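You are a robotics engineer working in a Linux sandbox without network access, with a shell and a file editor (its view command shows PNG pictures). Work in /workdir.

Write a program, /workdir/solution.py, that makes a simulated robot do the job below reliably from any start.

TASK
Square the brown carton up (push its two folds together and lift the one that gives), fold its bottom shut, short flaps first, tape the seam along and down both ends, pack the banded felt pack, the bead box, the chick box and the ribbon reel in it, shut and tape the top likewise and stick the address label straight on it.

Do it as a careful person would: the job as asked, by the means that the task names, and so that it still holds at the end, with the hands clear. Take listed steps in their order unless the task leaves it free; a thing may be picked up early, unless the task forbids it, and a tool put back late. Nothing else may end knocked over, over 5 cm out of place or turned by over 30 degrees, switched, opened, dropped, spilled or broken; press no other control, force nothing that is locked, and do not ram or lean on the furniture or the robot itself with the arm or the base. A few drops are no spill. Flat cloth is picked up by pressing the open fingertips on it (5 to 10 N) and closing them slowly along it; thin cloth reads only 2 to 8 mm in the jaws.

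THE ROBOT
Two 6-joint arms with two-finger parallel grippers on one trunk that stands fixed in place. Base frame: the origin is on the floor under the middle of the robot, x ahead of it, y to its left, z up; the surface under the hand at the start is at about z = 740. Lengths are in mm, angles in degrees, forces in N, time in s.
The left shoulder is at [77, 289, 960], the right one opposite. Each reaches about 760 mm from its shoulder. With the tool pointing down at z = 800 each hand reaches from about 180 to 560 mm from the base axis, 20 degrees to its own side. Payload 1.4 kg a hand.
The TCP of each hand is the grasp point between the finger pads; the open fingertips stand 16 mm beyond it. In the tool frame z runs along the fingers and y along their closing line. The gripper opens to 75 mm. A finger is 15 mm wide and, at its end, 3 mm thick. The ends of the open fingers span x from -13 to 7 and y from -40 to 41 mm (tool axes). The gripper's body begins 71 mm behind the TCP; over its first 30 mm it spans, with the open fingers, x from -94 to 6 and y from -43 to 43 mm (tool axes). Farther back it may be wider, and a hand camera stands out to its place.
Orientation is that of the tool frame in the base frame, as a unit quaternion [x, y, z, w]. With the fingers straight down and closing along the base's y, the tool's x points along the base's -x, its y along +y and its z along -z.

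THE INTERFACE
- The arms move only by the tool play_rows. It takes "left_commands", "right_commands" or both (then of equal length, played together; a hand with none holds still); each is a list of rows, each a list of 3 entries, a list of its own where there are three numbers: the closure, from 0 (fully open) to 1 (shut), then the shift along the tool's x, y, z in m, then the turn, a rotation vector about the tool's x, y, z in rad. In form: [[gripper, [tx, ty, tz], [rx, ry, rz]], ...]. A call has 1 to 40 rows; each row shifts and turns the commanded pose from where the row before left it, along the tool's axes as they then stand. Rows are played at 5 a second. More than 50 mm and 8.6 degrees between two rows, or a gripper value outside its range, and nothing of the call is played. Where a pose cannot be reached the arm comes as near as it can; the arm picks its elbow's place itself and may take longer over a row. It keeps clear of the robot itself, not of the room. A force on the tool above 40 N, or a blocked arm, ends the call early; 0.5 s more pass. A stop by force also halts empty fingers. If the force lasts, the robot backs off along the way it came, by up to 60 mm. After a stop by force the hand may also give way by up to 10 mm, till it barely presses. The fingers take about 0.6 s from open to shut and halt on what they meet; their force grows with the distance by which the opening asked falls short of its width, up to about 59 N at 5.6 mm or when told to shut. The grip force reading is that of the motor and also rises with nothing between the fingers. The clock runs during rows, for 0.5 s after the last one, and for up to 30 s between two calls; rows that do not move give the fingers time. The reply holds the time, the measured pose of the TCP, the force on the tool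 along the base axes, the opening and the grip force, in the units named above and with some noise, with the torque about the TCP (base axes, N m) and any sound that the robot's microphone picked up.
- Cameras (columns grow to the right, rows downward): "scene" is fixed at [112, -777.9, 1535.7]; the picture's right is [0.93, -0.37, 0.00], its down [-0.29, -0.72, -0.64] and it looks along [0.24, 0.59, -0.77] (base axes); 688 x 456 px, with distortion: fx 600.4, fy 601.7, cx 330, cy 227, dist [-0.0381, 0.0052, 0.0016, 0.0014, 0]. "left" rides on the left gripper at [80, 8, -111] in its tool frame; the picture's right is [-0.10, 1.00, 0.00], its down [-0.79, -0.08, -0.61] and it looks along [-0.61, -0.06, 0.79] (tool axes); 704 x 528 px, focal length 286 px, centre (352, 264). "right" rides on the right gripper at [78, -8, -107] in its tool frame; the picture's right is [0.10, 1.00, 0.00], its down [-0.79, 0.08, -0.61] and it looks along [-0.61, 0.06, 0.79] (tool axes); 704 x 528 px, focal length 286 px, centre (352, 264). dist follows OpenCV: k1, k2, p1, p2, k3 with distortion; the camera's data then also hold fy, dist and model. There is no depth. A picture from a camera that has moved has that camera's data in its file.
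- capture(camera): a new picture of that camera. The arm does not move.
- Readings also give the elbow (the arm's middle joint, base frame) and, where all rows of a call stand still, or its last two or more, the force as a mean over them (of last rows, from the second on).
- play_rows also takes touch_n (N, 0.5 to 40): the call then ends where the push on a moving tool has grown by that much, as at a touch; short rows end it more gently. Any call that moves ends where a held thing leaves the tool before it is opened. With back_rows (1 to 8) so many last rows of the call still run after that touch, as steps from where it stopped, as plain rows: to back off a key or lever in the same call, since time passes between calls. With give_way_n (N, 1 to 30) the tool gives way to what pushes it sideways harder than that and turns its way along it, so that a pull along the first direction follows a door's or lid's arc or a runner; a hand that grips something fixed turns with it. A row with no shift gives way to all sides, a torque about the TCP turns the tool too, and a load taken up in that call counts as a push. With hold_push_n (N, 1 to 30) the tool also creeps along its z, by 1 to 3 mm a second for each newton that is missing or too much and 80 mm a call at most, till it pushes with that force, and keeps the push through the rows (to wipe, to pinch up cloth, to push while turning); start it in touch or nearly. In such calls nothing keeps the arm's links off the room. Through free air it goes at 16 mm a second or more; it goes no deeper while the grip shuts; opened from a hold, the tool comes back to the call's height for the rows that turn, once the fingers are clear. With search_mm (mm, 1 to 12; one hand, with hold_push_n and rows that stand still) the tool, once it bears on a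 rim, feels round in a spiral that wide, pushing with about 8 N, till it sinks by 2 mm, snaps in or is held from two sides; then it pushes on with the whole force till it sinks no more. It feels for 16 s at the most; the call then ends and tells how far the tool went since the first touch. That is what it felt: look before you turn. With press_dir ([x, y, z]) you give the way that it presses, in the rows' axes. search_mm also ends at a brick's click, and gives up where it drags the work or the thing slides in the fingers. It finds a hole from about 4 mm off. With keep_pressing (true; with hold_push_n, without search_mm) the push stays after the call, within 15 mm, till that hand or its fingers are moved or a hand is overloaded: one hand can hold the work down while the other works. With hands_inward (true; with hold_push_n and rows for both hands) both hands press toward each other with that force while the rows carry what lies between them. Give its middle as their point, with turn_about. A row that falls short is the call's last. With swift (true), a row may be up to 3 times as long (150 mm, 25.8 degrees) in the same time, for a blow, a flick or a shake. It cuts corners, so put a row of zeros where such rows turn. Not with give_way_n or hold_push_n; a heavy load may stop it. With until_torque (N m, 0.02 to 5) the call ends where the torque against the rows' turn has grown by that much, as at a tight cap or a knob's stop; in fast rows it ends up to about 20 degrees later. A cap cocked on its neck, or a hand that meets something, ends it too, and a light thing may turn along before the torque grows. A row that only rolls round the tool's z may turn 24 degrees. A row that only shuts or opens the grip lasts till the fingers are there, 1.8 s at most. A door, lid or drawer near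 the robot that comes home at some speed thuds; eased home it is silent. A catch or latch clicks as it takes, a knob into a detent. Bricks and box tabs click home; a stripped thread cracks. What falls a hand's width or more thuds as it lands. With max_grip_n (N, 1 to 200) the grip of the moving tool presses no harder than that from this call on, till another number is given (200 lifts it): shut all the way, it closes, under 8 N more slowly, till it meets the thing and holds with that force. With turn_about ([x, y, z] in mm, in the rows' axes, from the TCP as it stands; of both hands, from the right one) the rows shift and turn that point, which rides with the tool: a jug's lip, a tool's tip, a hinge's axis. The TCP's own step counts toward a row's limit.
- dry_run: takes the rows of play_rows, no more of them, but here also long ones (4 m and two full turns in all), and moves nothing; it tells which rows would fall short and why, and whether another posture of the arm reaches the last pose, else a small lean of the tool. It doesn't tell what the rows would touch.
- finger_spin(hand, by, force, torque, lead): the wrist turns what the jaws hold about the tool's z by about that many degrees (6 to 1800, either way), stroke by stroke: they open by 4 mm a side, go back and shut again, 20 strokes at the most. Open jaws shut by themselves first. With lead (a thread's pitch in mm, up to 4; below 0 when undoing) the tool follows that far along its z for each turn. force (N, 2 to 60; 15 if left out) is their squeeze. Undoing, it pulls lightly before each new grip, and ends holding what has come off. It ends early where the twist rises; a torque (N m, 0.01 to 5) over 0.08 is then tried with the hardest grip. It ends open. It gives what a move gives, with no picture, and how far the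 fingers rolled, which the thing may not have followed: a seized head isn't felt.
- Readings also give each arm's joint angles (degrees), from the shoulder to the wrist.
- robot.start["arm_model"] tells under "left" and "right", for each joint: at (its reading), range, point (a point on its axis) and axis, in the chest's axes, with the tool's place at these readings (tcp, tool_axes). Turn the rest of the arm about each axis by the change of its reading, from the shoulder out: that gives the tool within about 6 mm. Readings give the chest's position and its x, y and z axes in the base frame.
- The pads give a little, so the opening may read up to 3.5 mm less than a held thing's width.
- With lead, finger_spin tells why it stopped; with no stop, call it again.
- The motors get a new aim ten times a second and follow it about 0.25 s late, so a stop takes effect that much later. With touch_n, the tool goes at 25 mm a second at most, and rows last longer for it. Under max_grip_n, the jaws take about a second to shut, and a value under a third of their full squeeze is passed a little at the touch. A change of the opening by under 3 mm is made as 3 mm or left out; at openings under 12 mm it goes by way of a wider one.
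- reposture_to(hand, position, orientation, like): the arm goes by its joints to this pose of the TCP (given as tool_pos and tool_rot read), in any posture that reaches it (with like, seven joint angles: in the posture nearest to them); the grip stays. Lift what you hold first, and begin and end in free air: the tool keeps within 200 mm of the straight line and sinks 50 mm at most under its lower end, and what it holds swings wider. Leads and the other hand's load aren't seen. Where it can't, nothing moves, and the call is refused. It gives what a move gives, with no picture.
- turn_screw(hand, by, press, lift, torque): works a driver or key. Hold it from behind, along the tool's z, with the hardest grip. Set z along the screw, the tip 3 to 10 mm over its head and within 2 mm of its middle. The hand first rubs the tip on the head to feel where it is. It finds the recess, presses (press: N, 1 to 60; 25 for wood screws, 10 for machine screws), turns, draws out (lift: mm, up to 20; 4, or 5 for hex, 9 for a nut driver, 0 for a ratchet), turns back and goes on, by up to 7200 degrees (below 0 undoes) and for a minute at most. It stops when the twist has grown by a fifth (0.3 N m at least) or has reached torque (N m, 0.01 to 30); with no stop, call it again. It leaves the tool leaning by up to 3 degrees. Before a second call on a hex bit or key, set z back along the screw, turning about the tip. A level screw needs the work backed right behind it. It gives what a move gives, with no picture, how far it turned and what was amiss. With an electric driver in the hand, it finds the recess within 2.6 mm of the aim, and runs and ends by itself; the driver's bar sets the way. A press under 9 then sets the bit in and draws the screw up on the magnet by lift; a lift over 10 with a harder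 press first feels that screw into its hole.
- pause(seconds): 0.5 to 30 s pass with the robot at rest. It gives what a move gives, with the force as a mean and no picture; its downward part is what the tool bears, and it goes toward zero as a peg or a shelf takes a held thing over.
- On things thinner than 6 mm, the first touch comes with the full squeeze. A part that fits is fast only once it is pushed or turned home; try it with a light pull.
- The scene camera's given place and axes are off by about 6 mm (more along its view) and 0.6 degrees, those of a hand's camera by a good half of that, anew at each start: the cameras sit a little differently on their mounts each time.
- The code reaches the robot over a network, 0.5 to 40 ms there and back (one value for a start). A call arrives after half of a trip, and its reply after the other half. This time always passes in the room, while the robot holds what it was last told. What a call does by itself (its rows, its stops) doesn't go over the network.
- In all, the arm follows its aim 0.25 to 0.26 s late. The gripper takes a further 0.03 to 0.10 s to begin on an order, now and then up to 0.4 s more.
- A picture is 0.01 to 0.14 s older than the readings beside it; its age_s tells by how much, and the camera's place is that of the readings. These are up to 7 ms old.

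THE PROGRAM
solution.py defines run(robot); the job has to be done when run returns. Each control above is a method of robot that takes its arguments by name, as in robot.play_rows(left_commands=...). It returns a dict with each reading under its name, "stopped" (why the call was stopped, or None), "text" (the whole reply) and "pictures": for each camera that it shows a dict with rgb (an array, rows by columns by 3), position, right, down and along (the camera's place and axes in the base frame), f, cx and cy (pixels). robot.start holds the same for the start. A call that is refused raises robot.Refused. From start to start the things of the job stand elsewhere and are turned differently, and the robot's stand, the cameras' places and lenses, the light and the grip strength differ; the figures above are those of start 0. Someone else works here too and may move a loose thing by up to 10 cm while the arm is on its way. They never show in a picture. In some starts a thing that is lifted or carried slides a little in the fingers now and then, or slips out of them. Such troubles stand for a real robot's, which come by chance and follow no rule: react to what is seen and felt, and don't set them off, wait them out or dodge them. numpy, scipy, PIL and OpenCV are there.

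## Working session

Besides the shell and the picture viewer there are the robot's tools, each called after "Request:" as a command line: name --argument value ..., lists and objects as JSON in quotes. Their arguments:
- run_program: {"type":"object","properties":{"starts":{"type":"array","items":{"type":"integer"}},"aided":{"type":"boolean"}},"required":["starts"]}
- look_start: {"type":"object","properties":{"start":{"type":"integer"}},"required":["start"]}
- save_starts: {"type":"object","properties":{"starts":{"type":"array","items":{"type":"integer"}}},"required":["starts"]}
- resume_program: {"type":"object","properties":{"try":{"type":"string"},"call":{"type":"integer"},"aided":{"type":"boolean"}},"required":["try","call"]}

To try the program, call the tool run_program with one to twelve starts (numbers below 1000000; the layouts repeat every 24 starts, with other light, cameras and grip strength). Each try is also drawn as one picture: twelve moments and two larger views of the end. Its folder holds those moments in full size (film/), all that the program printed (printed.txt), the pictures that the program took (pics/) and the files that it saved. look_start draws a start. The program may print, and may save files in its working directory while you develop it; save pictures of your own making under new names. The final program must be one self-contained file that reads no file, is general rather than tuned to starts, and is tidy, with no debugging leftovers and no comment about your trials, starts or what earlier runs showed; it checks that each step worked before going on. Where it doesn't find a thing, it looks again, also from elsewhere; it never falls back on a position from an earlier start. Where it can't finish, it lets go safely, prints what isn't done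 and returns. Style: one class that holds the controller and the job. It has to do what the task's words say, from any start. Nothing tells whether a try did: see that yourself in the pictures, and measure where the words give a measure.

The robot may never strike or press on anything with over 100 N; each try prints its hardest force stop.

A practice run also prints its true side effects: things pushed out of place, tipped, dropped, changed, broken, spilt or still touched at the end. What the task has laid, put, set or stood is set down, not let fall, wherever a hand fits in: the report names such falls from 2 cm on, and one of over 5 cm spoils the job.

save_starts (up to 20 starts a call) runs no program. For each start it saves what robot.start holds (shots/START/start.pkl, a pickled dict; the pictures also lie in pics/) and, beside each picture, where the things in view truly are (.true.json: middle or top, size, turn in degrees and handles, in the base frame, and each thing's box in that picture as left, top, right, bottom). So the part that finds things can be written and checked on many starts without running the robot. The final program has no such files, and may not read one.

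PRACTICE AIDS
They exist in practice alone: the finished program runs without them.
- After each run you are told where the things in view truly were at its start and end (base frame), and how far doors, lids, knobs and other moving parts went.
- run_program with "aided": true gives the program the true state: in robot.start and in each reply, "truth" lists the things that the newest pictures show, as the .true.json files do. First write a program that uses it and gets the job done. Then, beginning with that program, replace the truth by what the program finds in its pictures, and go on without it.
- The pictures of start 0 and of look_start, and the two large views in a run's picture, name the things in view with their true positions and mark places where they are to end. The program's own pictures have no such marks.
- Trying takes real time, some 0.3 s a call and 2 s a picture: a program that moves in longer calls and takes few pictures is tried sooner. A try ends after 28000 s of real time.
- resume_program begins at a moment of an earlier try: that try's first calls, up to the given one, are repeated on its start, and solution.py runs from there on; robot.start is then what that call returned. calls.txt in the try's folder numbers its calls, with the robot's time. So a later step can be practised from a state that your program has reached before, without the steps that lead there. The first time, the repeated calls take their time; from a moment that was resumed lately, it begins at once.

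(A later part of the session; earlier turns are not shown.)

```bash
cd /workdir && cat src/90_job.py src/70_tape.py
```

```text
    # ------------------------------------------------------------------ the job

    def look_round(self):
        """Find all things; what stands behind them is kept clear of as a whole."""
        self.blocks.update(things=(vec(500, 0, TABLE + 40), np.eye(3), vec(450, 900, 45)),
                           back=(vec(800, -250, 885), np.eye(3), vec(190, 330, 145)))
        missing = [name for name, score in self.survey(self.tour(5 * self.attempt)).items() if score < FAIR_MATCH]
        if missing:
            self.forget(*TURNS, "carton")
            self.places = {}
            raise Trouble(f"the {missing[0]} can't be found")
        self.forget("things")
        self.gun_home = self.places["gun"]
        self.blocks["back"] = vec(self.places["feeder"][0] + 300, -100, 885), np.eye(3), vec(200, 500, 145)

    def put_down(self, hand):
        """Set down what a hand holds."""
        name, _ = self.held[hand]
        if name == "gun":
            self.lay_gun()
        elif name in GOODS:
            self.set_down(hand, self.free_places(name, [], self.places[name]))

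    def recover(self):
        """After trouble: ease the arms, let go of the carton, draw back, put down what is held and look at the carton."""
        self.play({hand: [np.clip(self.angles(hand) + self.sag[hand], LOWEST + 0.3, HIGHEST - 0.3)] for hand in SIDE})
        for hand in SIDE:
            if self.held[hand] and self.held[hand][0] == "flap":
                self.let_go(hand, 40)
            self.draw_back(hand)
        for hand in SIDE:
            if self.held[hand]:
                with suppress(Trouble):
                    self.put_down(hand)
        while self.lost:
            with suppress(Trouble):
                self.locate(self.lost.pop())
        if self.places:
            self.locate("carton" if self.box else "flat carton")

    def achieve(self, what, step, reached=None):
        """Do a step till it has reached its end; without a test for that, till it goes through."""
        last = None
        for attempt in range(ATTEMPTS):
            if reached and reached():
                return
            self.attempt, self.cramped = attempt, isinstance(last, NoWay)
            try:
                step()
                if not reached:
                    return
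            except Trouble as trouble:
                print(f"Trouble while trying to {what}: {trouble}.")
                last = trouble
                self.recover()
        if not (reached and reached()):
            raise Stuck(f"{ATTEMPTS} attempts to {what} have failed")

    def stands(self):
        return abs(self.box[1][2, 2]) > 0.7

    def steps(self):
        """The job: for each step its words, its action and, unless it checks itself, a test for its end."""

        def shut(end):
            return [(f"fold the {end}'s short flaps", self.fold_short, lambda: min(self.bends[1:3]) > 22),
                    (f"crease the {end}'s short flaps", self.crease_short, None),
                    (f"fold the {end}'s long flaps", self.fold_long, lambda: min(self.bends[3:5]) > 36),
                    (f"tape the {end}", self.seal, None)]

        return [("find the things", self.look_round, None),
                ("turn the tape gun to the hand", self.ready_gun, self.gun_is_handy),
                ("square the carton up", self.square, lambda: self.box is not None),
                ("stand it bottom up", lambda: self.stand_up(
                    standing(self.work + LAG, WORK_AZIMUTH, HALF_HEIGHT + FLAP + 3), (FLAP, FLAP), OUTSIDE), self.stands),
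                *shut("bottom"),
                ("lay the carton down", self.lay_down, lambda: not self.stands()),
                ("stand it top up", lambda: self.stand_up(
                    standing(PACKING[:2], PACKING[2] - 90, HALF_HEIGHT + 5), (FLAP, 2), CROSSWISE), self.stands),
                *[(f"pack the {name}", lambda name=name: self.pack(name), None) for name in STOWAGE],
                ("choose a place for the packed carton", lambda: self.choose_work(TOP_WORK), None),
                *shut("top"),
                ("put the tape gun back", lambda: self.slide_gun(self.gun_home), lambda: self.gun_lies_at(self.gun_home)),
                ("stick the label on", self.label, None),
                ("take the hands away", lambda: self.park(*SIDE), None)]

    def work_through(self):
        """Do the job; where it can't be finished, let go safely and tell what is left."""
        steps = self.steps()
        try:
            while steps:
                self.achieve(*steps[0])
                steps.pop(0)
            print("The carton is packed, taped and labelled.")
        except (Trouble, Stuck, self.robot.Refused) as trouble:
            print(f"Giving up: {trouble}. Not done: {'; '.join(step[0] for step in steps)}.")
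            for last_step in (self.recover, lambda: self.park(*SIDE)):
                with suppress(Trouble, self.robot.Refused):
                    last_step()


def run(robot):
    Packer(robot).work_through()

    # ------------------------------------------------------------------ the tape gun

    def gun_grip(self, place, heights):
        """Joint angles of the right arm for the taping grip on the lying gun, at these heights above it."""
        (origin, axes), (point, tool) = lying_gun(place), TAPING_GRIP
        return self.solve("right", origin + apply(axes, point) + times(heights, Z), axes @ tool)

    def grasp_gun(self, planner):
        """Take hold of the handle at the second knot of a way, and tell the way."""
        way = self.approach("gun", lambda: {"right": planner(self.places["gun"])})["right"]
        self.settle("right", way["q"][1])
        if self.attempt < 3 and not self.stays("gun", "right") or not 17 < self.jaws("right", 0) < 29:
            self.release_gun(way["q"][:1])
            raise Trouble("the fingers missed the tape gun's handle")
        return way

    def release_gun(self, way_out):
        self.let_go("right", 48)
        self.play({"right": way_out + self.sag["right"]}, mm=20)

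    def plan_slide(self, start, goal):
        """A way on which the hand takes the lying gun by its handle and slides it, about its roll, to a place."""
        along, pitch, roll, side = combinations((-180, -210, -235, -265), range(-40, 41, 10), (-24, -12, 0, 12, 24), (1, -1))
        tool = turn(X, roll) @ frame(times(sin(pitch), X) - times(cos(pitch), Z), times(side, X))
        dislike = np.abs(along + 235) / 60 + np.abs(pitch) / 30 + np.abs(roll) / 3
        others, knots, crowding = self.within_reach("gun", "table"), [], 0
        for share, height, lifted in [(0, 70, 0), (0, 0, 0), *[(share, 6, 1) for share in np.linspace(0, 1, 6)], (1, 0, 0), (1, 70, 0)]:
            origin, axes = gun = lying_gun(between(start, goal, share, ROLL))
            crowding += np.maximum(GUN_BALLS[:, 3] + 10 - block_gaps(origin + GUN_BALLS[:, :3] @ axes.T, others), 0).max()
            knots.append(dict(place=origin + apply(axes, times(along, X) + 32 * Y) + times(height - 2 + lifted * np.abs(roll), Z),
                              axes=axes @ tool, dislike=dislike, blocks=others + [self.blocks["table"], *gun_blocks(gun).values()][:-1]))
        way = self.plan("right", knots, 0 * Z, 48, PARKED, rigid=True, touching=True)
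        return way and {**way, "cost": way["cost"] + 2 * crowding, "goal": goal}

    def slide_gun(self, goal):
        """Slide the gun to a place, or as far toward it as the wrist can follow."""

        def planner(start):
            swing, ways = (goal[2] - start[2] + 180) % 360 - 180, []
            for swing in (swing, swing - 360 * np.sign(swing))[:1 + (abs(swing) > 90)]:
                for share in (1, 0.6, 0.3):
                    way = self.plan_slide(start, between(start, vec(*goal[:2], start[2] + swing), share, ROLL))
                    ways += [(way["cost"] + (1 - share) * (200 + abs(swing)) + abs(swing) / 4, way)] if way else []
            return min(ways, key=lambda entry: entry[0])[1] if ways else None

        if not planner(self.places["gun"]):
            return self.draw_clear("gun", planner)
        way = self.grasp_gun(planner)
        self.follow({"right": way}, range(2, 9), mm=12, deg=4)
        self.note("gun", way["goal"])
        self.release_gun(way["q"][9:])
        if not self.glance("gun", ["right"]):
            self.locate("gun")

    def gun_lies_at(self, goal, mm=20, deg=9):
        first, last = (gun[0] + gun[1] @ ROLL for gun in map(lying_gun, (self.places["gun"], goal)))
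        return np.linalg.norm(last - first) < mm and cos(goal[2] - self.places["gun"][2]) > cos(deg)

    def plan_take(self, place):
        """A way to the taping grip, which has the camera toward the gun's nose, and up with the gun."""
        q = self.gun_grip(place, [70, 0, 40, 90])
        room = min(margin(q).min(), self.clearance("right", q, self.surroundings("gun", "table")).min())
        return dict(q=q, opening=48, room=room) if room > 3 else None

    def handy_place(self):
        """A place near the one at which the gun was found, and from which the hand can take it for taping."""
        start = self.gun_home

        def moved(step):
            return start + step - np.pad(((turn(Z, start[2] + step[2]) - turn(Z, start[2])) @ ROLL)[:2], (0, 1))

        def room(step):
            aside = 0.1 if self.ashore(patch(moved(step), -150, -50, 110)) > 10 else -0.3
            return min((self.plan_take(moved(step)) or {"room": -20})["room"], 18) - np.abs(step) @ vec(0.04, -aside, 0.02)

        return moved(max(np.column_stack(combinations((0, -40, -80), (0, -20), range(-20, 91, 5))), key=room))

    def gun_is_handy(self):
        way = self.plan_take(self.places["gun"])
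        return bool(way) and self.gun_lies_at(self.handy_place(), *((40, 20) if way["room"] > 9 else ()))

    def ready_gun(self):
        self.slide_gun(self.handy_place())

    def take_gun(self):
        self.achieve("turn the tape gun to the hand", self.ready_gun, self.gun_is_handy)
        way = self.grasp_gun(self.plan_take)
        gun = lying_gun(self.places["gun"])
        position, tool = self.pose("right")
        point, axes = TAPING_GRIP
        held = tool.T @ gun[1]
        held = frame(held[:, 2] - Y * held[1, 2], held[:, 0] - Y * held[1, 0])
        self.gun_in_hand = -held @ (gun[1].T @ (position - gun[0]) * vec(1, 0, 1) + point * Y), held
        self.hold("right", "gun", load=np.column_stack([self.gun_in_hand[0] + GUN_BALLS[:, :3] @ held.T, GUN_BALLS[:, 3]]))
        self.gun_sight = self.view("right").mask("gun")
        self.play({"right": way["q"][2:] + self.sag["right"]}, mm=12)
        self.check_gun()

    def check_gun(self):
        """The hand's camera has to show the gun as it did when the jaws had shut on it, but for what a glare may hide."""
        sight = self.view("right").mask("gun")
        less, more = sorted((sight.sum(), self.gun_sight.sum()))
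        if (sight & self.gun_sight).sum() < max(0.85 * less, 0.5 * more):
            raise Trouble("the tape gun has slid in the fingers")

    def gun_aim(self, origin, axes, force=0 * Z, weight=GUN_WEIGHT):
        """The aim at which the held gun's roller stands at a place and pushes with a force."""
        point, held = self.gun_in_hand
        q = self.solve("right", origin, axes @ held.T, point)
        return self.loaded("right", q, force, point) + self.loaded("right", q, weight * Z, point + held @ GUN_MASS) - q

    def lay_gun(self):
        self.places["gun"] = self.handy_place()
        origin, axes = lying_gun(self.places["gun"])
        self.travel({"right": self.gun_aim(origin + 60 * Z, axes)})
        self.play({"right": [self.gun_aim(origin + 8 * Z, axes), self.gun_aim(origin, axes, weight=0)]}, mm=8)
        self.release_gun(self.gun_grip(self.places["gun"], [30, 70]))

    # ------------------------------------------------------------------ taping

    def roll(self, lane, along, height, tilt, into=None, push=0.0, feel=True, mm=6.0):
        """One step of the roller in the plane of the seam: it pushes into a face and keeps its place otherwise.

        The lane holds the carton's pose, the force found so far, how far off its faces were felt and the tape's
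        sounds. Tells by how much the roller missed its place.
        """
        centre, axes = lane["box"]
        point = self.gun_in_hand[0]
        place, force = vec(along, 0, height) + lane["shift"], lane["force"]
        if into is not None:
            place, force = place + GUN_GIVE * into * push, force + into * (push - force @ into)
        if not self.play({"right": [self.gun_aim(centre + axes @ place, axes @ rolling(tilt), axes @ force)]}, mm=mm):
            raise Trouble("the tape gun was stopped")
        lane["heard"] += re.findall("rip|snap", str(self.reading["heard"]))
        miss = place - axes.T @ (self.pose("right", point=point)[0] - centre)
        if np.linalg.norm(miss / vec(50, 25, 60)) > 1:
            raise Trouble("the tape gun ran off the seam")
        motion = self.jacobian("right", self.angles("right"), point) @ axes
        lane["force"] = force + np.clip(0.8 * np.linalg.solve(1000 * motion.T @ (motion / STIFFNESS[:, None]), miss), -2, 2)
        if into is not None and feel:
            lane["shift"] = np.clip(lane["shift"] - into * (miss @ into), -12, 12)
        return miss

    def roller_angles(self, lane, along, height, tilt):
        centre, axes = lane["box"]
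        return self.gun_aim(centre + axes @ vec(along, 0, height), axes @ rolling(tilt), weight=0)

    def new_lane(self):
        centre, axes = self.box
        return dict(box=(centre, axes * vec(-1, -1, 1)), force=0 * Z, shift=0 * Z, heard=[])

    def hold_flaps(self):
        """The left hand's open fingertips catch both long flaps, shut them near their edges and hold the carton down."""

        def planner():
            blocks = self.surroundings("carton") + [whole_carton(self.box, (FLAP, 0))]
            knots = [hold_knot(self.box, *step, blocks) for step in ((75, 0), (45, 0), (25, 6), (10, 12), (0, 19))]
            beside = self.roller_angles(self.new_lane(), -98, ON_TOP, -5)
            return {"left": self.plan("left", knots, TIP, STROKE, beside, rigid=True, touching=True)}

        ways = self.approach("carton", planner)
        self.track(ways, [3, 4, 4], self.track(ways, [1, 2], gain=0.5), gain=0.5, most=19, opening=46)
        self.expect(self.box, SHUT, self.bends[5:])

    def plan_hold(self, lane):
        """A way on which the left hand's shut fingertips hold the carton down on its tape, out of the gun's way."""
        centre, axes = self.box
        blocks = self.surroundings("carton") + [whole_carton(self.box, (FLAP, 0))]
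        beside = [self.roller_angles(lane, *step) for step in ((90, ON_TOP, -52), (ON_WALL, -3, -52), (ON_WALL, -3, -25))]
        tools, ways = ATTITUDES[ATTITUDES[:, 2, 2] < -cos(45)], []
        for along, across in ((0, 10), (25, 10), (0, 35), (25, 35), (-20, 35), (0, 55)):
            spot = centre + axes @ vec(along, across, HALF_HEIGHT + CARD / 2)
            knots = [press_knot(spot + height * Z, Z, force, blocks, tools) for height, force in ((40, 0), (3, 0), (0, 15))]
            ways.append(self.plan("left", knots, TIP, 0, dict(q=beside, opening=22), rigid=True, touching=True))
        return min(filter(None, ways), key=lambda way: way["cost"], default=None)

    def lane_room(self, lane):
        """How far the right arm stays from the ends of its joints and from the robot's beam while it tapes."""
        q = np.array([self.roller_angles(lane, *step) for step in (
            (-152, -2, -3), (-ON_WALL, ON_TOP, -3), (5, ON_TOP, -32), (90, ON_TOP, -52), (ON_WALL, ON_TOP, -52), (ON_WALL, -3, -52),
            (ON_WALL, -3, -25), (ON_WALL + 40, 40, -40))])
        return min(margin(q).min(), self.clearance("right", q, [self.blocks["beam"]]).min() + 5)

    def tape_up(self, lane):
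        """Stick the tape on the right end wall, roll up it and set the roller on the seam, from above if a flap is in the way."""
        centre, axes = lane["box"]
        self.travel({"right": self.gun_aim(centre + axes @ vec(-152, 0, -2), axes @ rolling(-3))})
        for along in (-145, -134):
            self.roll(lane, along, -3, -3)
        self.check_gun()
        for push in (3, 4.5, 6, 7, 8):
            if push <= 6 or not lane["heard"]:
                self.roll(lane, -ON_WALL, -3, -3, X, push)
        for height, push in ((12, 5.5), (30, 5), (43, 4.5), (48, 2)):
            self.roll(lane, -ON_WALL, height, -3, X, push, feel=height < 40)
        if lane["heard"][-1:] != ["rip"]:
            raise Trouble("the tape didn't take on the end wall")
        lane["heard"] = ["rip"]
        self.roll(lane, -ON_WALL - 1, 58, -3, X, 1, feel=False)
        for steps in (((-118, 1), (-107, 1), (-103, 0)), ((-112, 0), (-114, 10), (-112, 20), (-104, 24), (-94, 22), (-92, 8))):
            for along, over in steps:
                self.roll(lane, along, ON_TOP + over, -3)
            for along, push in ((-101, 1), (-97, 4), (-89, 7), (-78, 9)):
                miss = self.roll(lane, max(along, steps[-1][0]), ON_TOP, -3, -Z, push)
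            if miss[0] < 20:
                return
            lane.update(force=2 * Z, shift=lane["shift"] * X)
        raise Trouble("the roller doesn't get on to the seam")

    def tape_down(self, lane):
        """Roll over the left edge and down the end wall; tells whether the tape came all this way in one piece."""
        for along, push, ease in ((98, 7, 1), (104, 4, 0.8), (117, 1, 0.6), (119, 1, 1), (121, 1, 1), (123, 1, 1), (125, 1, 1)):
            lane["force"][0] *= ease
            miss = self.roll(lane, along, ON_TOP, -52, -Z, push, feel=False)
            if miss[2] > 6 or along - miss[0] > 113:
                break
        lane["force"][2], lane["shift"][2] = 0, min(lane["shift"][2], 0)
        self.roll(lane, ON_WALL + 2, 50, -52, -X, 0, feel=False)
        for push in (2, 1, 0, 0):
            if self.roll(lane, ON_WALL, 44, -52, -X, push, feel=False)[2] > -7:
                break
        for height, push in ((41, 5), (27, 5.5), (14, 5.5)):
            self.roll(lane, ON_WALL, height, -52, -X, push)
        whole = "snap" not in lane["heard"]
        self.roll(lane, ON_WALL, -1, -52, -X, 5.5)
        return whole

    def cut_tape(self, lane):
        """Tip the blade into the tape till it snaps, and back off."""
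        for push in (3.5, 1):
            for height, tilt in ((-1, -44), (-2, -37), (-3, -31), (-3, -25), (0, -18), (2, -12)):
                if lane["heard"][-1] == "rip":
                    self.roll(lane, ON_WALL, height, tilt, -X, push, feel=False)
            self.roll(lane, ON_WALL + 5, 0, -40, -X, 0, feel=False)
            if lane["heard"][-1] == "snap":
                return self.roll(lane, ON_WALL + 40, 40, -40, mm=12)
        raise Trouble("the tape wasn't cut")

    def tape(self):
        """With the gun in hand, tape up the right end wall, along the seam and down the left end wall, and cut."""
        lane = self.new_lane()
        holding = {"left": self.plan_hold(lane)}
        if not holding["left"] or self.lane_room(lane) < 2:
            raise NoWay("the hands find no way along the seam")
        self.hold_flaps()
        self.tape_up(lane)
        self.lift_off("left", 60 * Z - 50 * self.box[1][:, 0])
        self.park("left")
        for along, tilt in ((-55, -12), (-25, -22), (5, -32), (35, -42), (65, -50), (90, -52)):
            self.roll(lane, along, ON_TOP, tilt, -Z, 8, mm=8)
        self.arrive(holding)
        self.follow(holding, [1, 2])
        whole = self.tape_down(lane)
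        self.cut_tape(lane)
        self.lift_off("left", 50 * Z)
        self.park("left")
        if not whole:
            raise Trouble("the tape broke on the seam")

    def seal(self):
        """Tape the seam, lay the gun down and see whether the tape covers the seam all along."""
        self.bring(self.work, WORK_AZIMUTH)
        self.achieve("take the tape gun", self.take_gun)
        self.tape()
        self.lay_gun()
        colours = self.on_top(self.locate("carton"))
        taped = (np.abs(colours - np.nanmedian(colours)) > 0.08).any(0)
        if min(self.bends[3:5]) < 72 or taped[:, 33:42].mean() < 0.85:
            raise Trouble("the tape doesn't hold the seam")
```

```bash
cd /workdir && cat dev.py x3.py drv_all.py ed.py rs.sh fk.sh
```

```text
"dev layer: truth, logging, resume"
import sys,os,glob,pickle,builtins,time,traceback
exec(compile(''.join(open(f).read() for f in sorted(glob.glob('/workdir/src/*.py'))),'/workdir/core.py','exec'))
open('/workdir/core.py','w').write(''.join(open(f).read() for f in sorted(glob.glob('/workdir/src/*.py'))))
A=vec
INRUN='/runs/' in os.getcwd(); _log=open('log.txt','w') if INRUN else sys.stdout
def print(*a,**k): builtins.print(*a,**k,file=_log,flush=True)
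def f0(v): return '['+' '.join('%.0f'%x for x in np.ravel(v))+']'
def f1(v): return '['+' '.join('%.1f'%x for x in np.ravel(v))+']'
def f2(v): return '['+' '.join('%.2f'%x for x in np.ravel(v))+']'
CAL0={'left':(A(-0.52,0.84,-0.10,0.68,0.69,1.11),A(-2.13,-2.05,5.12),A(-0.30,-0.34,6.84,0.12,-0.18,-0.04)),'right':(A(0.65,0.14,0.44,-0.97,2.31,0.85),A(3.71,2.62,-2.31),A(11.12,1.28,-12.51,-0.02,-0.42,-0.07))}
CAL1={'left':(A(-1.39,0.88,0,-1.26,-0.17,-0.90),A(-13.17,-8.39,0.87),A(-3.61,-3.27,-2.15,-0.24,0.17,0.02)),'right':(A(-0.08,-0.75,0.52,-5.53,0.48,0.76),A(-21.67,1.47,-0.17),A(-4.33,0.26,6.04,-0.08,-0.05,0.06))}
def load_state(run,call,start='*'):
    return pickle.load(open(glob.glob('/workdir/runs/%03d_start%s/state/%d.pk'%(run,start,call))[0],'rb'))
class Any:
    def __init__(s,v): s.v=v
    def __repr__(s): return "any"
    __array_ufunc__=None
    __lt__=__gt__=__le__=__ge__=lambda a,b:True
    __sub__=__add__=lambda a,b:a
class Mock:
    "kinematic stand-in for the robot"
    class Refused(Exception): pass
    def __init__(s,start): s.start=start; s.r=dict(start); s.P=None
    def play_rows(s,**kw):
        r={k:v for k,v in s.r.items() if 'reach' not in k}; r['stopped']=None; r['heard']=None
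        for h in SIDE:
            for i,(g,t,w) in enumerate(kw.get(h+'_commands',[])):
                assert np.linalg.norm(t)<=.05 and np.linalg.norm(w)<=.1501,(t,w)
                p,R=s.P[h]; p=p+R@A(*t)*1000; R=R@Rotation.from_rotvec(w).as_matrix(); q=inverse(h,p,R)
                if (q<LOWEST-A(0,0,17,0,0,0)).any() or (q>HIGHEST).any(): r[h+' hand out of reach']=(i,f0(p),f0(q)); break
                s.P[h]=(p,R); r[h+'_joint angles']=list(np.insert(q,2,0)); r[h+'_grip_width']=75*(1-g); r[h+'_tool_pos']=p; r[h+'_tool_rot']=Rotation.from_matrix(R).as_quat()
        r['t']+=.5+.2*max(len(kw.get(h+'_commands',[])) for h in SIDE); s.r=r; return r
    def pause(s,seconds): return s.r
    def capture(s,camera): return dict(s.r,pictures={camera:pickle.load(open('/workdir/shots/1/start.pkl','rb'))['pictures'][camera]})
class Dev(Packer):
    def __init__(s,robot,cal=None,at=None):
        "at=(run,call): resume"
        if robot is None:
            if isinstance(at,tuple): st=load_state(*at); robot=Mock(st['reading'])
            else:
                import json; r=pickle.load(open('/workdir/shots/%d/start.pkl'%(at if at is not None else 1),'rb')); r['truth']=[t for j in glob.glob('/workdir/shots/%d/pics/*.true.json'%(at if at is not None else 1)) for t in json.load(open(j))['things']]; robot=Mock(r)
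        super().__init__(robot); s.T={}; s.calls=0; s.mem={}; s.verbose=True
        if isinstance(at,tuple):
            try: s.__dict__.update(load_state(*at))
            except IndexError:
                print('no state'); s.calls=at[1]
                for h in SIDE: s.opening[h]=s.reading[h+'_grip_width']
            s.reading=robot.start
            if s.gun_home is None and 'gun' in s.places: s.gun_home=s.places['gun']
            if s.__dict__.get('inland') is not None: s.corner=table_corner(s.inland>0)
            if 'holding' in s.__dict__: s.last_seen=s.box,s.bends; del s.holding
        for h,c in (cal or {}).items(): s.error[h]=s.calibration[h]=np.concatenate(c) if len(c)==3 else c
        if isinstance(robot,Mock): robot.P={h:forward(h,s.aim[h])[:2] for h in SIDE}
        s.heed(); s.dirty=False
    def heed(s):
        t=s.reading.get('truth') or []; s.T.update({x['name']:x for x in t}); s.fresh={x['name'] for x in t}
    def save(s):
        if INRUN and s.dirty:
            os.makedirs('state',exist_ok=True); d={k:v for k,v in s.__dict__.items() if k not in('robot','verbose','watch') and not callable(v)}; d['reading']={k:v for k,v in s.reading.items() if k!='pictures'}
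            if 'after' in d: d['aim']={**d['aim'],**d.pop('after')}
            pickle.dump(d,open('state/%d.pk'%s.calls,'wb')); s.dirty=False
    def call(s,name,**kw):
        r=super().call(name,**kw); s.calls+=1; s.heed(); s.dirty=True
        extra={k:v for k,v in r.items() if not k.startswith(('left_','right_','chest','left joints','right joints','stopped')) and k not in('t','stops so far','taken','text','truth','pictures','arm_model') and v}
        if extra.get('heard')=='rip': extra.pop('heard')
        if r.get('stopped') or extra: print('  !!',s.calls,(r.get('stopped') or '')[:200],extra)
        if name!='play_rows': s.save()
        return r
    def play(s,*a,**k):
        ok=super().play(*a,**k); s.save(); return ok
    def jaws(s,*a,**k):
        w=super().jaws(*a,**k); s.save(); return Any(w) if isinstance(s.robot,Mock) else w
    watch=False
    def follow(s,W,knots,*a,**k):
        knots=list(knots)
        for ks in([[n] for n in knots] if s.watch==2 else [knots]):
            super().follow(W,ks,*a,**k)
            if s.watch: print('k%d'%ks[-1],*[f0(s.pose(h,None,TIP)[0]-s.pose(h,W[h]['q'][ks[-1]],TIP)[0])+f0(s.push(h,TIP)) for h in SIDE if h in W],end=' '); s.show()
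    def say(s,*a): print('%3d %5.1f'%(s.calls,s.reading['t']),*a)
    def snap(s,cam,name=None):
        pic=s.call('capture',camera=cam)['pictures'][cam]; s.save()
        if name and INRUN: cv2.imwrite(name+'.png',pic['rgb'][...,::-1]); pickle.dump(dict(pic=pic,q={h:s.angles(h) for h in SIDE},truth=s.reading.get('truth')),open(name+'.pkl','wb'))
        return pic
    def flaps(s):
        return ' '.join('%s:%.0f'%(''.join(w[0] for w in n.split()[2:]),t['now']) for n,t in sorted(s.T.items()) if n in s.fresh and 'now' in t and abs(t['now'])>0.6 and 'back wall' not in n and 'left wall' not in n)
    def true_box(s):
        T=s.T; th=[T[k]['now'] for k in('brown carton left wall','brown carton right wall') if k in s.fresh]; th=th[0] if th else 90
        ct,st=cos(th),sin(th); M=[];W=[]
        wall={'front':A(-75*ct,75*st+1.75,0),'back':A(75*ct,-75*st-1.75,0),'left':A(-110-1.75*st,-1.75*ct,0),'right':A(110+1.75*st,1.75*ct,0)}
        for k,p in wall.items():
            nm='brown carton' if k=='front' else 'brown carton %s wall'%k
            if nm in s.fresh: M.append(p); W.append(T[nm]['centre'])
            for end,sg in(('top',1),('bottom',-1)):
                nm='brown carton %s %s flap'%(k,end)
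                if nm in s.fresh: M.append(p+Z*sg*(48 if k in('front','back') else 44.9)); W.append(T[nm]['pivot'])
        if len(M)<3: return np.zeros(3),np.eye(3)
        M,W=np.array(M),np.array(W,float); R=Rotation.align_vectors(W-W.mean(0),M-M.mean(0))[0].as_matrix()
        return W.mean(0)-R@M.mean(0),R
    def true_skew(s):
        c,B=s.true_box(); U=upright(c,B)[1]; th=[s.T[k]['now'] for k in('brown carton left wall','brown carton right wall') if k in s.fresh]; th=th[0] if th else 90
        d=U.T@B@A(-cos(th),sin(th),0); return arctan(d[0]*np.sign(d[1]),abs(d[1]))
    def show(s,name=None,cam='scene'):
        if name is not None: s.snap(cam,name)
        c,B=s.true_box(); s.say('BOX',f0(c),'az%.0f'%(arctan(B[1,0],B[0,0])%180),'' if abs(B[2,2])>.9995 else 'x'+f2(B[:,0])+'z'+f2(B[:,2]),s.flaps()); return c,B
    def true_flat(s):
        t=s.T['brown carton']; return A(*t['centre'][:2],740),turn(Z,t['yaw'])
    def true_gun(s):
        t=s.T['red tape gun']; G=turn(Z,t['yaw']); return A(*t['centre'])+G@A(141.5,-49.5,0),G
    def roll(s,lane,along,height,tilt,*a,**k):
        if isinstance(s.robot,Mock): lane['force']=0*Z; lane['shift']=0*Z
        miss=0*Z
        try: miss=super().roll(lane,along,height,tilt,*a,**k)
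        except Trouble as e:
            if not(isinstance(s.robot,Mock) and 'ran off' in str(e)): raise
        if s.watch:
            c,B=upright(*s.true_box()); B=B*A(-1,-1,1); p,R=s.pose('right',None,s.gun_in_hand[0]); G=R@s.gun_in_hand[1]; Gb=B.T@G
            slip=f0(G.T@(A(*s.T['red tape gun']['centre'])-p)-A(-141.5,49.5,0)) if 'red tape gun' in s.fresh else '?'
            s.say('%4d %3d %3d'%(along,height,tilt),'at',f0(B.T@(p-c)),'tau%.0f'%arctan(Gb[0,0],-Gb[2,0]),'F',f1(lane['force']),'sh',f0(lane['shift']),'slip',slip,'box',f0(B.T@(c-lane['box'][0])),'%.0f'%(arctan(B[1,0],B[0,0])),s.flaps(),'gap%.0f'%s.arms_gap('left',s.angles('left'),s.angles('right')))
        if isinstance(s.robot,Mock): lane['heard'].append('snap' if along>120 and tilt>-41 else 'rip'); miss=0*Z
        return miss
    def view(s,hand):
        v=super().view(hand); s.save()
        if INRUN: pickle.dump(dict(pic=s.reading['pictures'][hand],hand=hand,q=s.angles(hand),truth=s.reading.get('truth')),open('v%03d.pkl'%s.calls,'wb')) if s.keep else 0
        return v
    keep=True
    def survey(s,V):
        s.verbose=False; r=super().survey(V); s.verbose=True
        s.say('survey',' '.join('%s %.2f %s;'%(n.split()[0],r[n],f0(p)) for n,p in s.places.items()))
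        k=int(os.getcwd().split('start')[1])%24
        if min(r.values())>.5 and not truth_places(k): pickle.dump((s.calibration,dict(s.places),s.inland),open('/workdir/st/lay%d.pk'%k,'wb'))
        return r
    def shows_inside(s,name,view):
        if isinstance(s.robot,Mock): return True
        r=super().shows_inside(name,view); s.say('inside',name,r); s.goods(); return r
    def on_top(s,views):
        if isinstance(s.robot,Mock): m=np.full((2,105,75),.38); m[:,:,26:49]=.6; m[:,24:80,5:43]=.05; return m
        return super().on_top(views)
    def see_label(s):
        r=super().see_label(); s.say('label seen',r if r is None else f1(r)); t=s.T.get('address label')
        if t and not isinstance(s.robot,Mock): c,B=upright(*s.true_box()); s.say('label true',f0(B.T@(A(*t['centre'])-c)),'yaw %.0f'%(t['yaw']-arctan(B[1,0],B[0,0])),t['foot_top_z'],'address label' in s.fresh)
        return r
    def best_fit(s,views,model,shifts,*a):
        r=super().best_fit(views,model,shifts,*a)
        if s.verbose: s.say('   fit',model['colour'],len(views),'x%d'%len(shifts),'%.2f'%r[0],f0(r[1]),'d',f0((r[1]-model['guess'])[:3]))
        return r
    def check_gun(s):
        if isinstance(s.robot,Mock): return
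        try: super().check_gun()
        finally:
            p=s.reading['pictures']['right']; m=View('right',s.angles('right'),p,s.white['right']).mask('gun'); r=s.gun_sight
            P,R=s.pose('right',None,s.gun_in_hand[0]); G=R@s.gun_in_hand[1]; t=s.T['red tape gun']
            s.say('gun iou %.3f area %d %d shift'%((m&r).sum()/(m|r).sum(),r.sum(),m.sum()),f1(np.argwhere(m).mean(0)-np.argwhere(r).mean(0)) if m.any() else '', 'true',f0(G.T@(A(*t['centre'])-P)-A(-141.5,49.5,0)))
    def stays(s,name,hand):
        if isinstance(s.robot,Mock): return True
        r=super().stays(name,hand); s.say('stays',name,r,f1(s.push(hand,TIP))); return r or (getattr(s,'lenient',False) and name=='gun')
    lenient=True
    def glance(s,name,hands): return True if isinstance(s.robot,Mock) else super().glance(name,hands)
    def locate(s,name):
        if isinstance(s.robot,Mock): s.overview(s.corners(name).mean(0)); return
        try: return super().locate(name)
        finally:
            if name=='carton' and s.T: s.show(); print('          skew %.0f'%s.true_skew()) if abs(s.true_skew())>3 else 0
    def goods(s):
        c,B=upright(*s.true_box())
        s.say(*['%s %s %.0f%s;'%(n.split()[-2],f0(B.T@(A(*t['centre'])-c)+Z*(c[2]-740)),t['yaw']-arctan(B[1,0],B[0,0]),'' if n in s.fresh else '(old)') for n,t in s.T.items() if n.replace('banded ','') in GOODS])
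    def true_things(s):
        for n,t in s.T.items():
            if 'size' in t and 'centre' in t and 'carton' not in n and 'label' not in n and 'gun' not in n: s.blocks[n.replace('banded ','')]=(A(*t['centre']),turn(Z,t['yaw']),A(*t['size'])/2)
        if 'address label' in s.T:
            t=s.T['address label']; R=turn(Z,t['yaw']); s.blocks['feeder']=(A(*t['centre'][:2],778)+R@A(0,15,0),R,A(60,72,40))
def guarded(f):
    def run(robot):
        try: f(robot)
        except Exception as e: print('FAIL',repr(e),[(f.name,f.lineno) for f in traceback.extract_tb(e.__traceback__)][3:])
    return run

def truth_places(k):
    "places of a layout from the survey fits or the true files"
    import json
    f=glob.glob('/workdir/st/lay%d.pk'%k)
    if f: return pickle.load(open(f[0],'rb'))
    f=glob.glob('/workdir/runs/08[34]_start%d/fit.pk'%k)
    if f: E,R,_,inl=pickle.load(open(f[0],'rb')); return E,R,inl
class Blind(Dev):
    "mock with known places"
    def __init__(s,k): super().__init__(None,None,at=k%24); s.k=k; s.verbose=False
    def survey(s,V):
        E,R,inl=truth_places(s.k); s.corner=table_corner(inl>0); s.calibration=dict(E); s.error=dict(E)
        for n,p in R.items(): s.note(n,p)
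        return {}
def go(g,first=0,last=99):
    for i,f in list(enumerate(g.steps()))[first:last]:
        t=time.process_time(); g.achieve(*f); g.dirty=True; g.save(); g.say('== step',i,f[0],'cpu %.0f'%(time.process_time()-t))
from dev import *
def rep(g,W):
    for h,w in W.items():
        R=g.pose(h,w['q'])[1]; print('  ',h,'cost %.1f'%w['cost'],'margin %.0f'%margin(w['aims']).min(),'z',f2(R[0,:,2]),f2(R[-1,:,2]),'x',f2(R[0,:,0]),f2(R[-1,:,0]),'steps',f0(angle_between(R[1:],R[:-1])))
def errs(g,W,k): return ' '.join(f0(g.pose(h,None,TIP)[0]-g.pose(h,W[h]['q'][k],TIP)[0])+f1(g.push(h,TIP)) for h in W)
def stand(x,y,az,z=864): return A(x,y,z),frame(Z,-heading(az))
def carry(g,start,goal,roll,ends,fine=True):
    t=time.time(); W=g.plan_carry(start,goal,roll,ends); rep(g,W); print('plan %.1f s'%(time.time()-t))
    g.arrive(W,g.surroundings()+[whole_carton(start,ends)]); n=len(W['left']['q'])
    for ks in ([[1,2]]+[[k] for k in range(3,n-2)]+[[n-2,n-1]] if fine else [list(range(1,n))]):
        g.follow(W,ks,mm=10,deg=3.5); c,B=g.true_box(); print(*[f0(B.T@(g.pose(h,None,TIP)[0]-c)) for h in SIDE],errs(g,W,ks[-1]),end=''); g.show()
def why(g,hand,knots,point,opening,beside=None,touching=False,rigid=False):
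    "which knots have no pose, and the best margins"
    able=True
    for i,k in enumerate(knots):
        q=g.solve(hand,k['place'],k['axes'],point).reshape(-1,6); room=np.minimum(margin(q),margin(g.loaded(hand,q,k.get('force',0*Z),point))); room=np.where(np.isfinite(k.get('dislike',0)+room),room,-99)
        ok=room>1.5; gap=np.full(len(q),-99.); ag=gap.copy()
        if ok.any():
            gap[ok]=g.clearance(hand,q[ok],k['blocks'],opening,touching)
            if beside is not None: ag[ok]=g.arms_gap(hand,q[ok],beside['q'][i] if isinstance(beside,dict) else beside,opening)
        fin=(gap>0)&((ag>ARMS_APART) if beside is not None else True); able=able&fin if rigid else fin
        print('   knot',i,'reach',ok.sum(),'free',(gap>0).sum(),'apart',fin.sum(),'rigid',able.sum(),'margin %.0f gap %.0f arms %.0f'%(room.max(),gap.max(),ag[gap>0].max() if (gap>0).any() else -99),f0(q[room.argmax()]))
def explain(g):
    "make plan print why it fails"
    old=g.plan
    def plan(hand,knots,point,opening,beside=None,rigid=False,touching=False):
        w=old(hand,knots,point,opening,beside,rigid,touching)
        if w is None: print(' no way',hand); why(g,hand,knots,point,opening,beside,touching,rigid)
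        return w
    g.plan=plan
def fold(g,box,names,steps,others,mock=False,fine=True,watch=30,w=30,along={},back=True):
    "steps: (deg, r, force, rise)"
    K={h:[hook_knot(box,names[h],d,r,f,g.surroundings()+open_carton(box,others),w,along.get(h,0),up) for d,r,f,up in steps] for h in names}
    t=time.time(); W=g.plan_both('fold',{h:dict(knots=K[h],point=TIP,opening=w,touching=True) for h in SIDE}) if len(names)==2 else {h:g.plan_one(h,'fold',K[h],TIP,w,touching=True) for h in names}
    W={h:W[h] for h in SIDE if h in W}; rep(g,W); print('plan %.1f s'%(time.time()-t))
    g.arrive(W,g.surroundings()+open_carton(box,{**{n:0 for n in FLAPS},**others})); n=len(steps)
    for ks in ([[k] for k in range(1,n)] if fine else [list(range(1,n))]):
        g.follow(W,ks); k=ks[-1]; print(steps[k][0],errs(g,W,k),end=''); c,B=g.show()
        if not mock and (np.linalg.norm(c-box[0])>watch or abs(B[:,0]@box[1][:,1])>.25): return False
    return True
SHORT={'left':'left','right':'right'}; LONG={'left':'far','right':'near'}
def press(g,box,names,steps,others,mock=False,watch=30,w=0):
    "steps: (deg, r, force)"
    K={h:[fold_knot(box,names[h],d,r,f,.25,g.surroundings()+open_carton(box,{**others,**{n:max(d,0) for n in names.values()}})) for d,r,f in steps] for h in names}
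    t=time.time(); W=g.plan_both('fold',{h:dict(knots=K[h],point=TIP,opening=w,touching=True) for h in SIDE})
    W={h:W[h] for h in SIDE if h in W}; rep(g,W); print('plan %.1f s'%(time.time()-t))
    g.arrive(W,g.surroundings()+open_carton(box,{**{n:0 for n in FLAPS},**others})); n=len(steps)
    for k in g.track(W,range(1,n)):
        print(steps[k][0],errs(g,W,k),end=''); c,B=g.show()
        if not mock and (np.linalg.norm(c-box[0])>watch or abs(B[:,0]@box[1][:,1])>.25): return None
    return W
def look(g,hand,target,dist=260,name=None,dirs=None,blocks=None):
    cam=A(80,0,-111); view=apply(ATTITUDES,unit(A(-.12,0,1)))
    w=g.plan_one(hand,'look',[dict(place=target-dist*view,axes=ATTITUDES,blocks=blocks or g.surroundings(),dislike=0 if dirs is None else 30*(1-view@unit(dirs)))],cam,g.opening[hand])
    g.travel({hand:w['q'][0]},blocks=blocks); return g.snap(hand,name)
def cross(b): return upright(b[0],b[1][:,[1,0,2]])
def lie(g,name=None,crosswise=False):
    "truth of a lying carton in lying() axes"
    c,B=g.show(name); z=B[:,2]*np.sign(B[0,2]); y=B[:,0 if crosswise else 1]; y=-y*np.sign(y[2]); return c,np.column_stack([np.cross(y,z),y,z])
def loud(g):
    old=g.arrive
    def arrive(W,*a):
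        if all('cost' in w for w in W.values()): rep(g,W)
        old(W,*a)
    g.arrive=arrive
def inspect(g,name='i'):
    "dev: pictures of both ends and the top of the carton"
    c,B=g.box; x=B[:,0]; I=[]
    for hand,t,d,dist in(('right',c+x*113,-x-.75*Z,210),('left',c-x*113,x-.9*Z,200),('left',c+48*Z,-Z-.1*Y,230)):
        try:
            g.park(OTHER[hand]); I.append(look(g,hand,t,dist,None,d)['rgb'][...,::-1])
        except Trouble as e: print('inspect',e)
    if INRUN and I: cv2.imwrite(name+'.png',np.hstack(I))
def log_roll(g,hook=None):
    old=g.roll
    def roll(lane,along,height,tilt,*a,**k):
        if hook: hook(old,lane,along,height,tilt,a,k)
        m=old(lane,along,height,tilt,*a,**k); c,B=lane['box']; p=g.pose('right',None,g.gun_in_hand[0])[0]
        g.say('%4d %3d %3d'%(along,height,tilt),'at',f1(B.T@(p-c)),'F',f1(lane['force']),'sh',f0(lane['shift']),g.reading['heard']); return m
    g.roll=roll
import sys; sys.path.insert(0,'/workdir')
from x3 import *
@guarded
def run(robot):
    g=Dev(robot,None,at=1) if robot else Blind(1); go(g)
def sub(f,*pairs):
    f='/workdir/src/'+[n for n in sorted(__import__('os').listdir('/workdir/src')) if n.startswith(str(f))][0] if isinstance(f,int) else f
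    s=open(f).read()
    for a,b in zip(pairs[::2],pairs[1::2]):
        assert a in s,(f,a); s=s.replace(a,b)
    open(f,'w').write(s)
def cut(f,a,b,new):
    f='/workdir/src/'+[n for n in sorted(__import__('os').listdir('/workdir/src')) if n.startswith(str(f))][0] if isinstance(f,int) else f
    s=open(f).read(); i=s.index(a); j=s.index(b,i+1) if b else len(s); open(f,'w').write(s[:i]+new+s[j:])
#!/bin/bash
# rs.sh RUN : short report
for d in /workdir/runs/$1_start*; do echo "--- ${d##*_}: $(grep '== step' $d/log.txt | tail -1 | cut -c1-50)"
grep -E 'survey|Trouble|FAIL|!!|label true|askew|False' $d/log.txt | grep -vE "heard': '[a-z, ]*'}|[0-9]  .'stops so far" | sed -E 's/; the commanded.*//; s/Trouble while trying to //; s/(survey).*/\1&/; s/survey(survey.*)/\1/' | awk '/survey/{gsub(/ \[[^]]*\]/,"")}1' | cut -c1-190 | uniq -c | sed 's/^ *1 //' | head -${2:-14}; done
#!/bin/bash
cd /tmp && python3 -c "
import runpy; runpy.run_path('/workdir/solution.py')['run'](None)" 2>&1 | tail -n ${1:-25}
```

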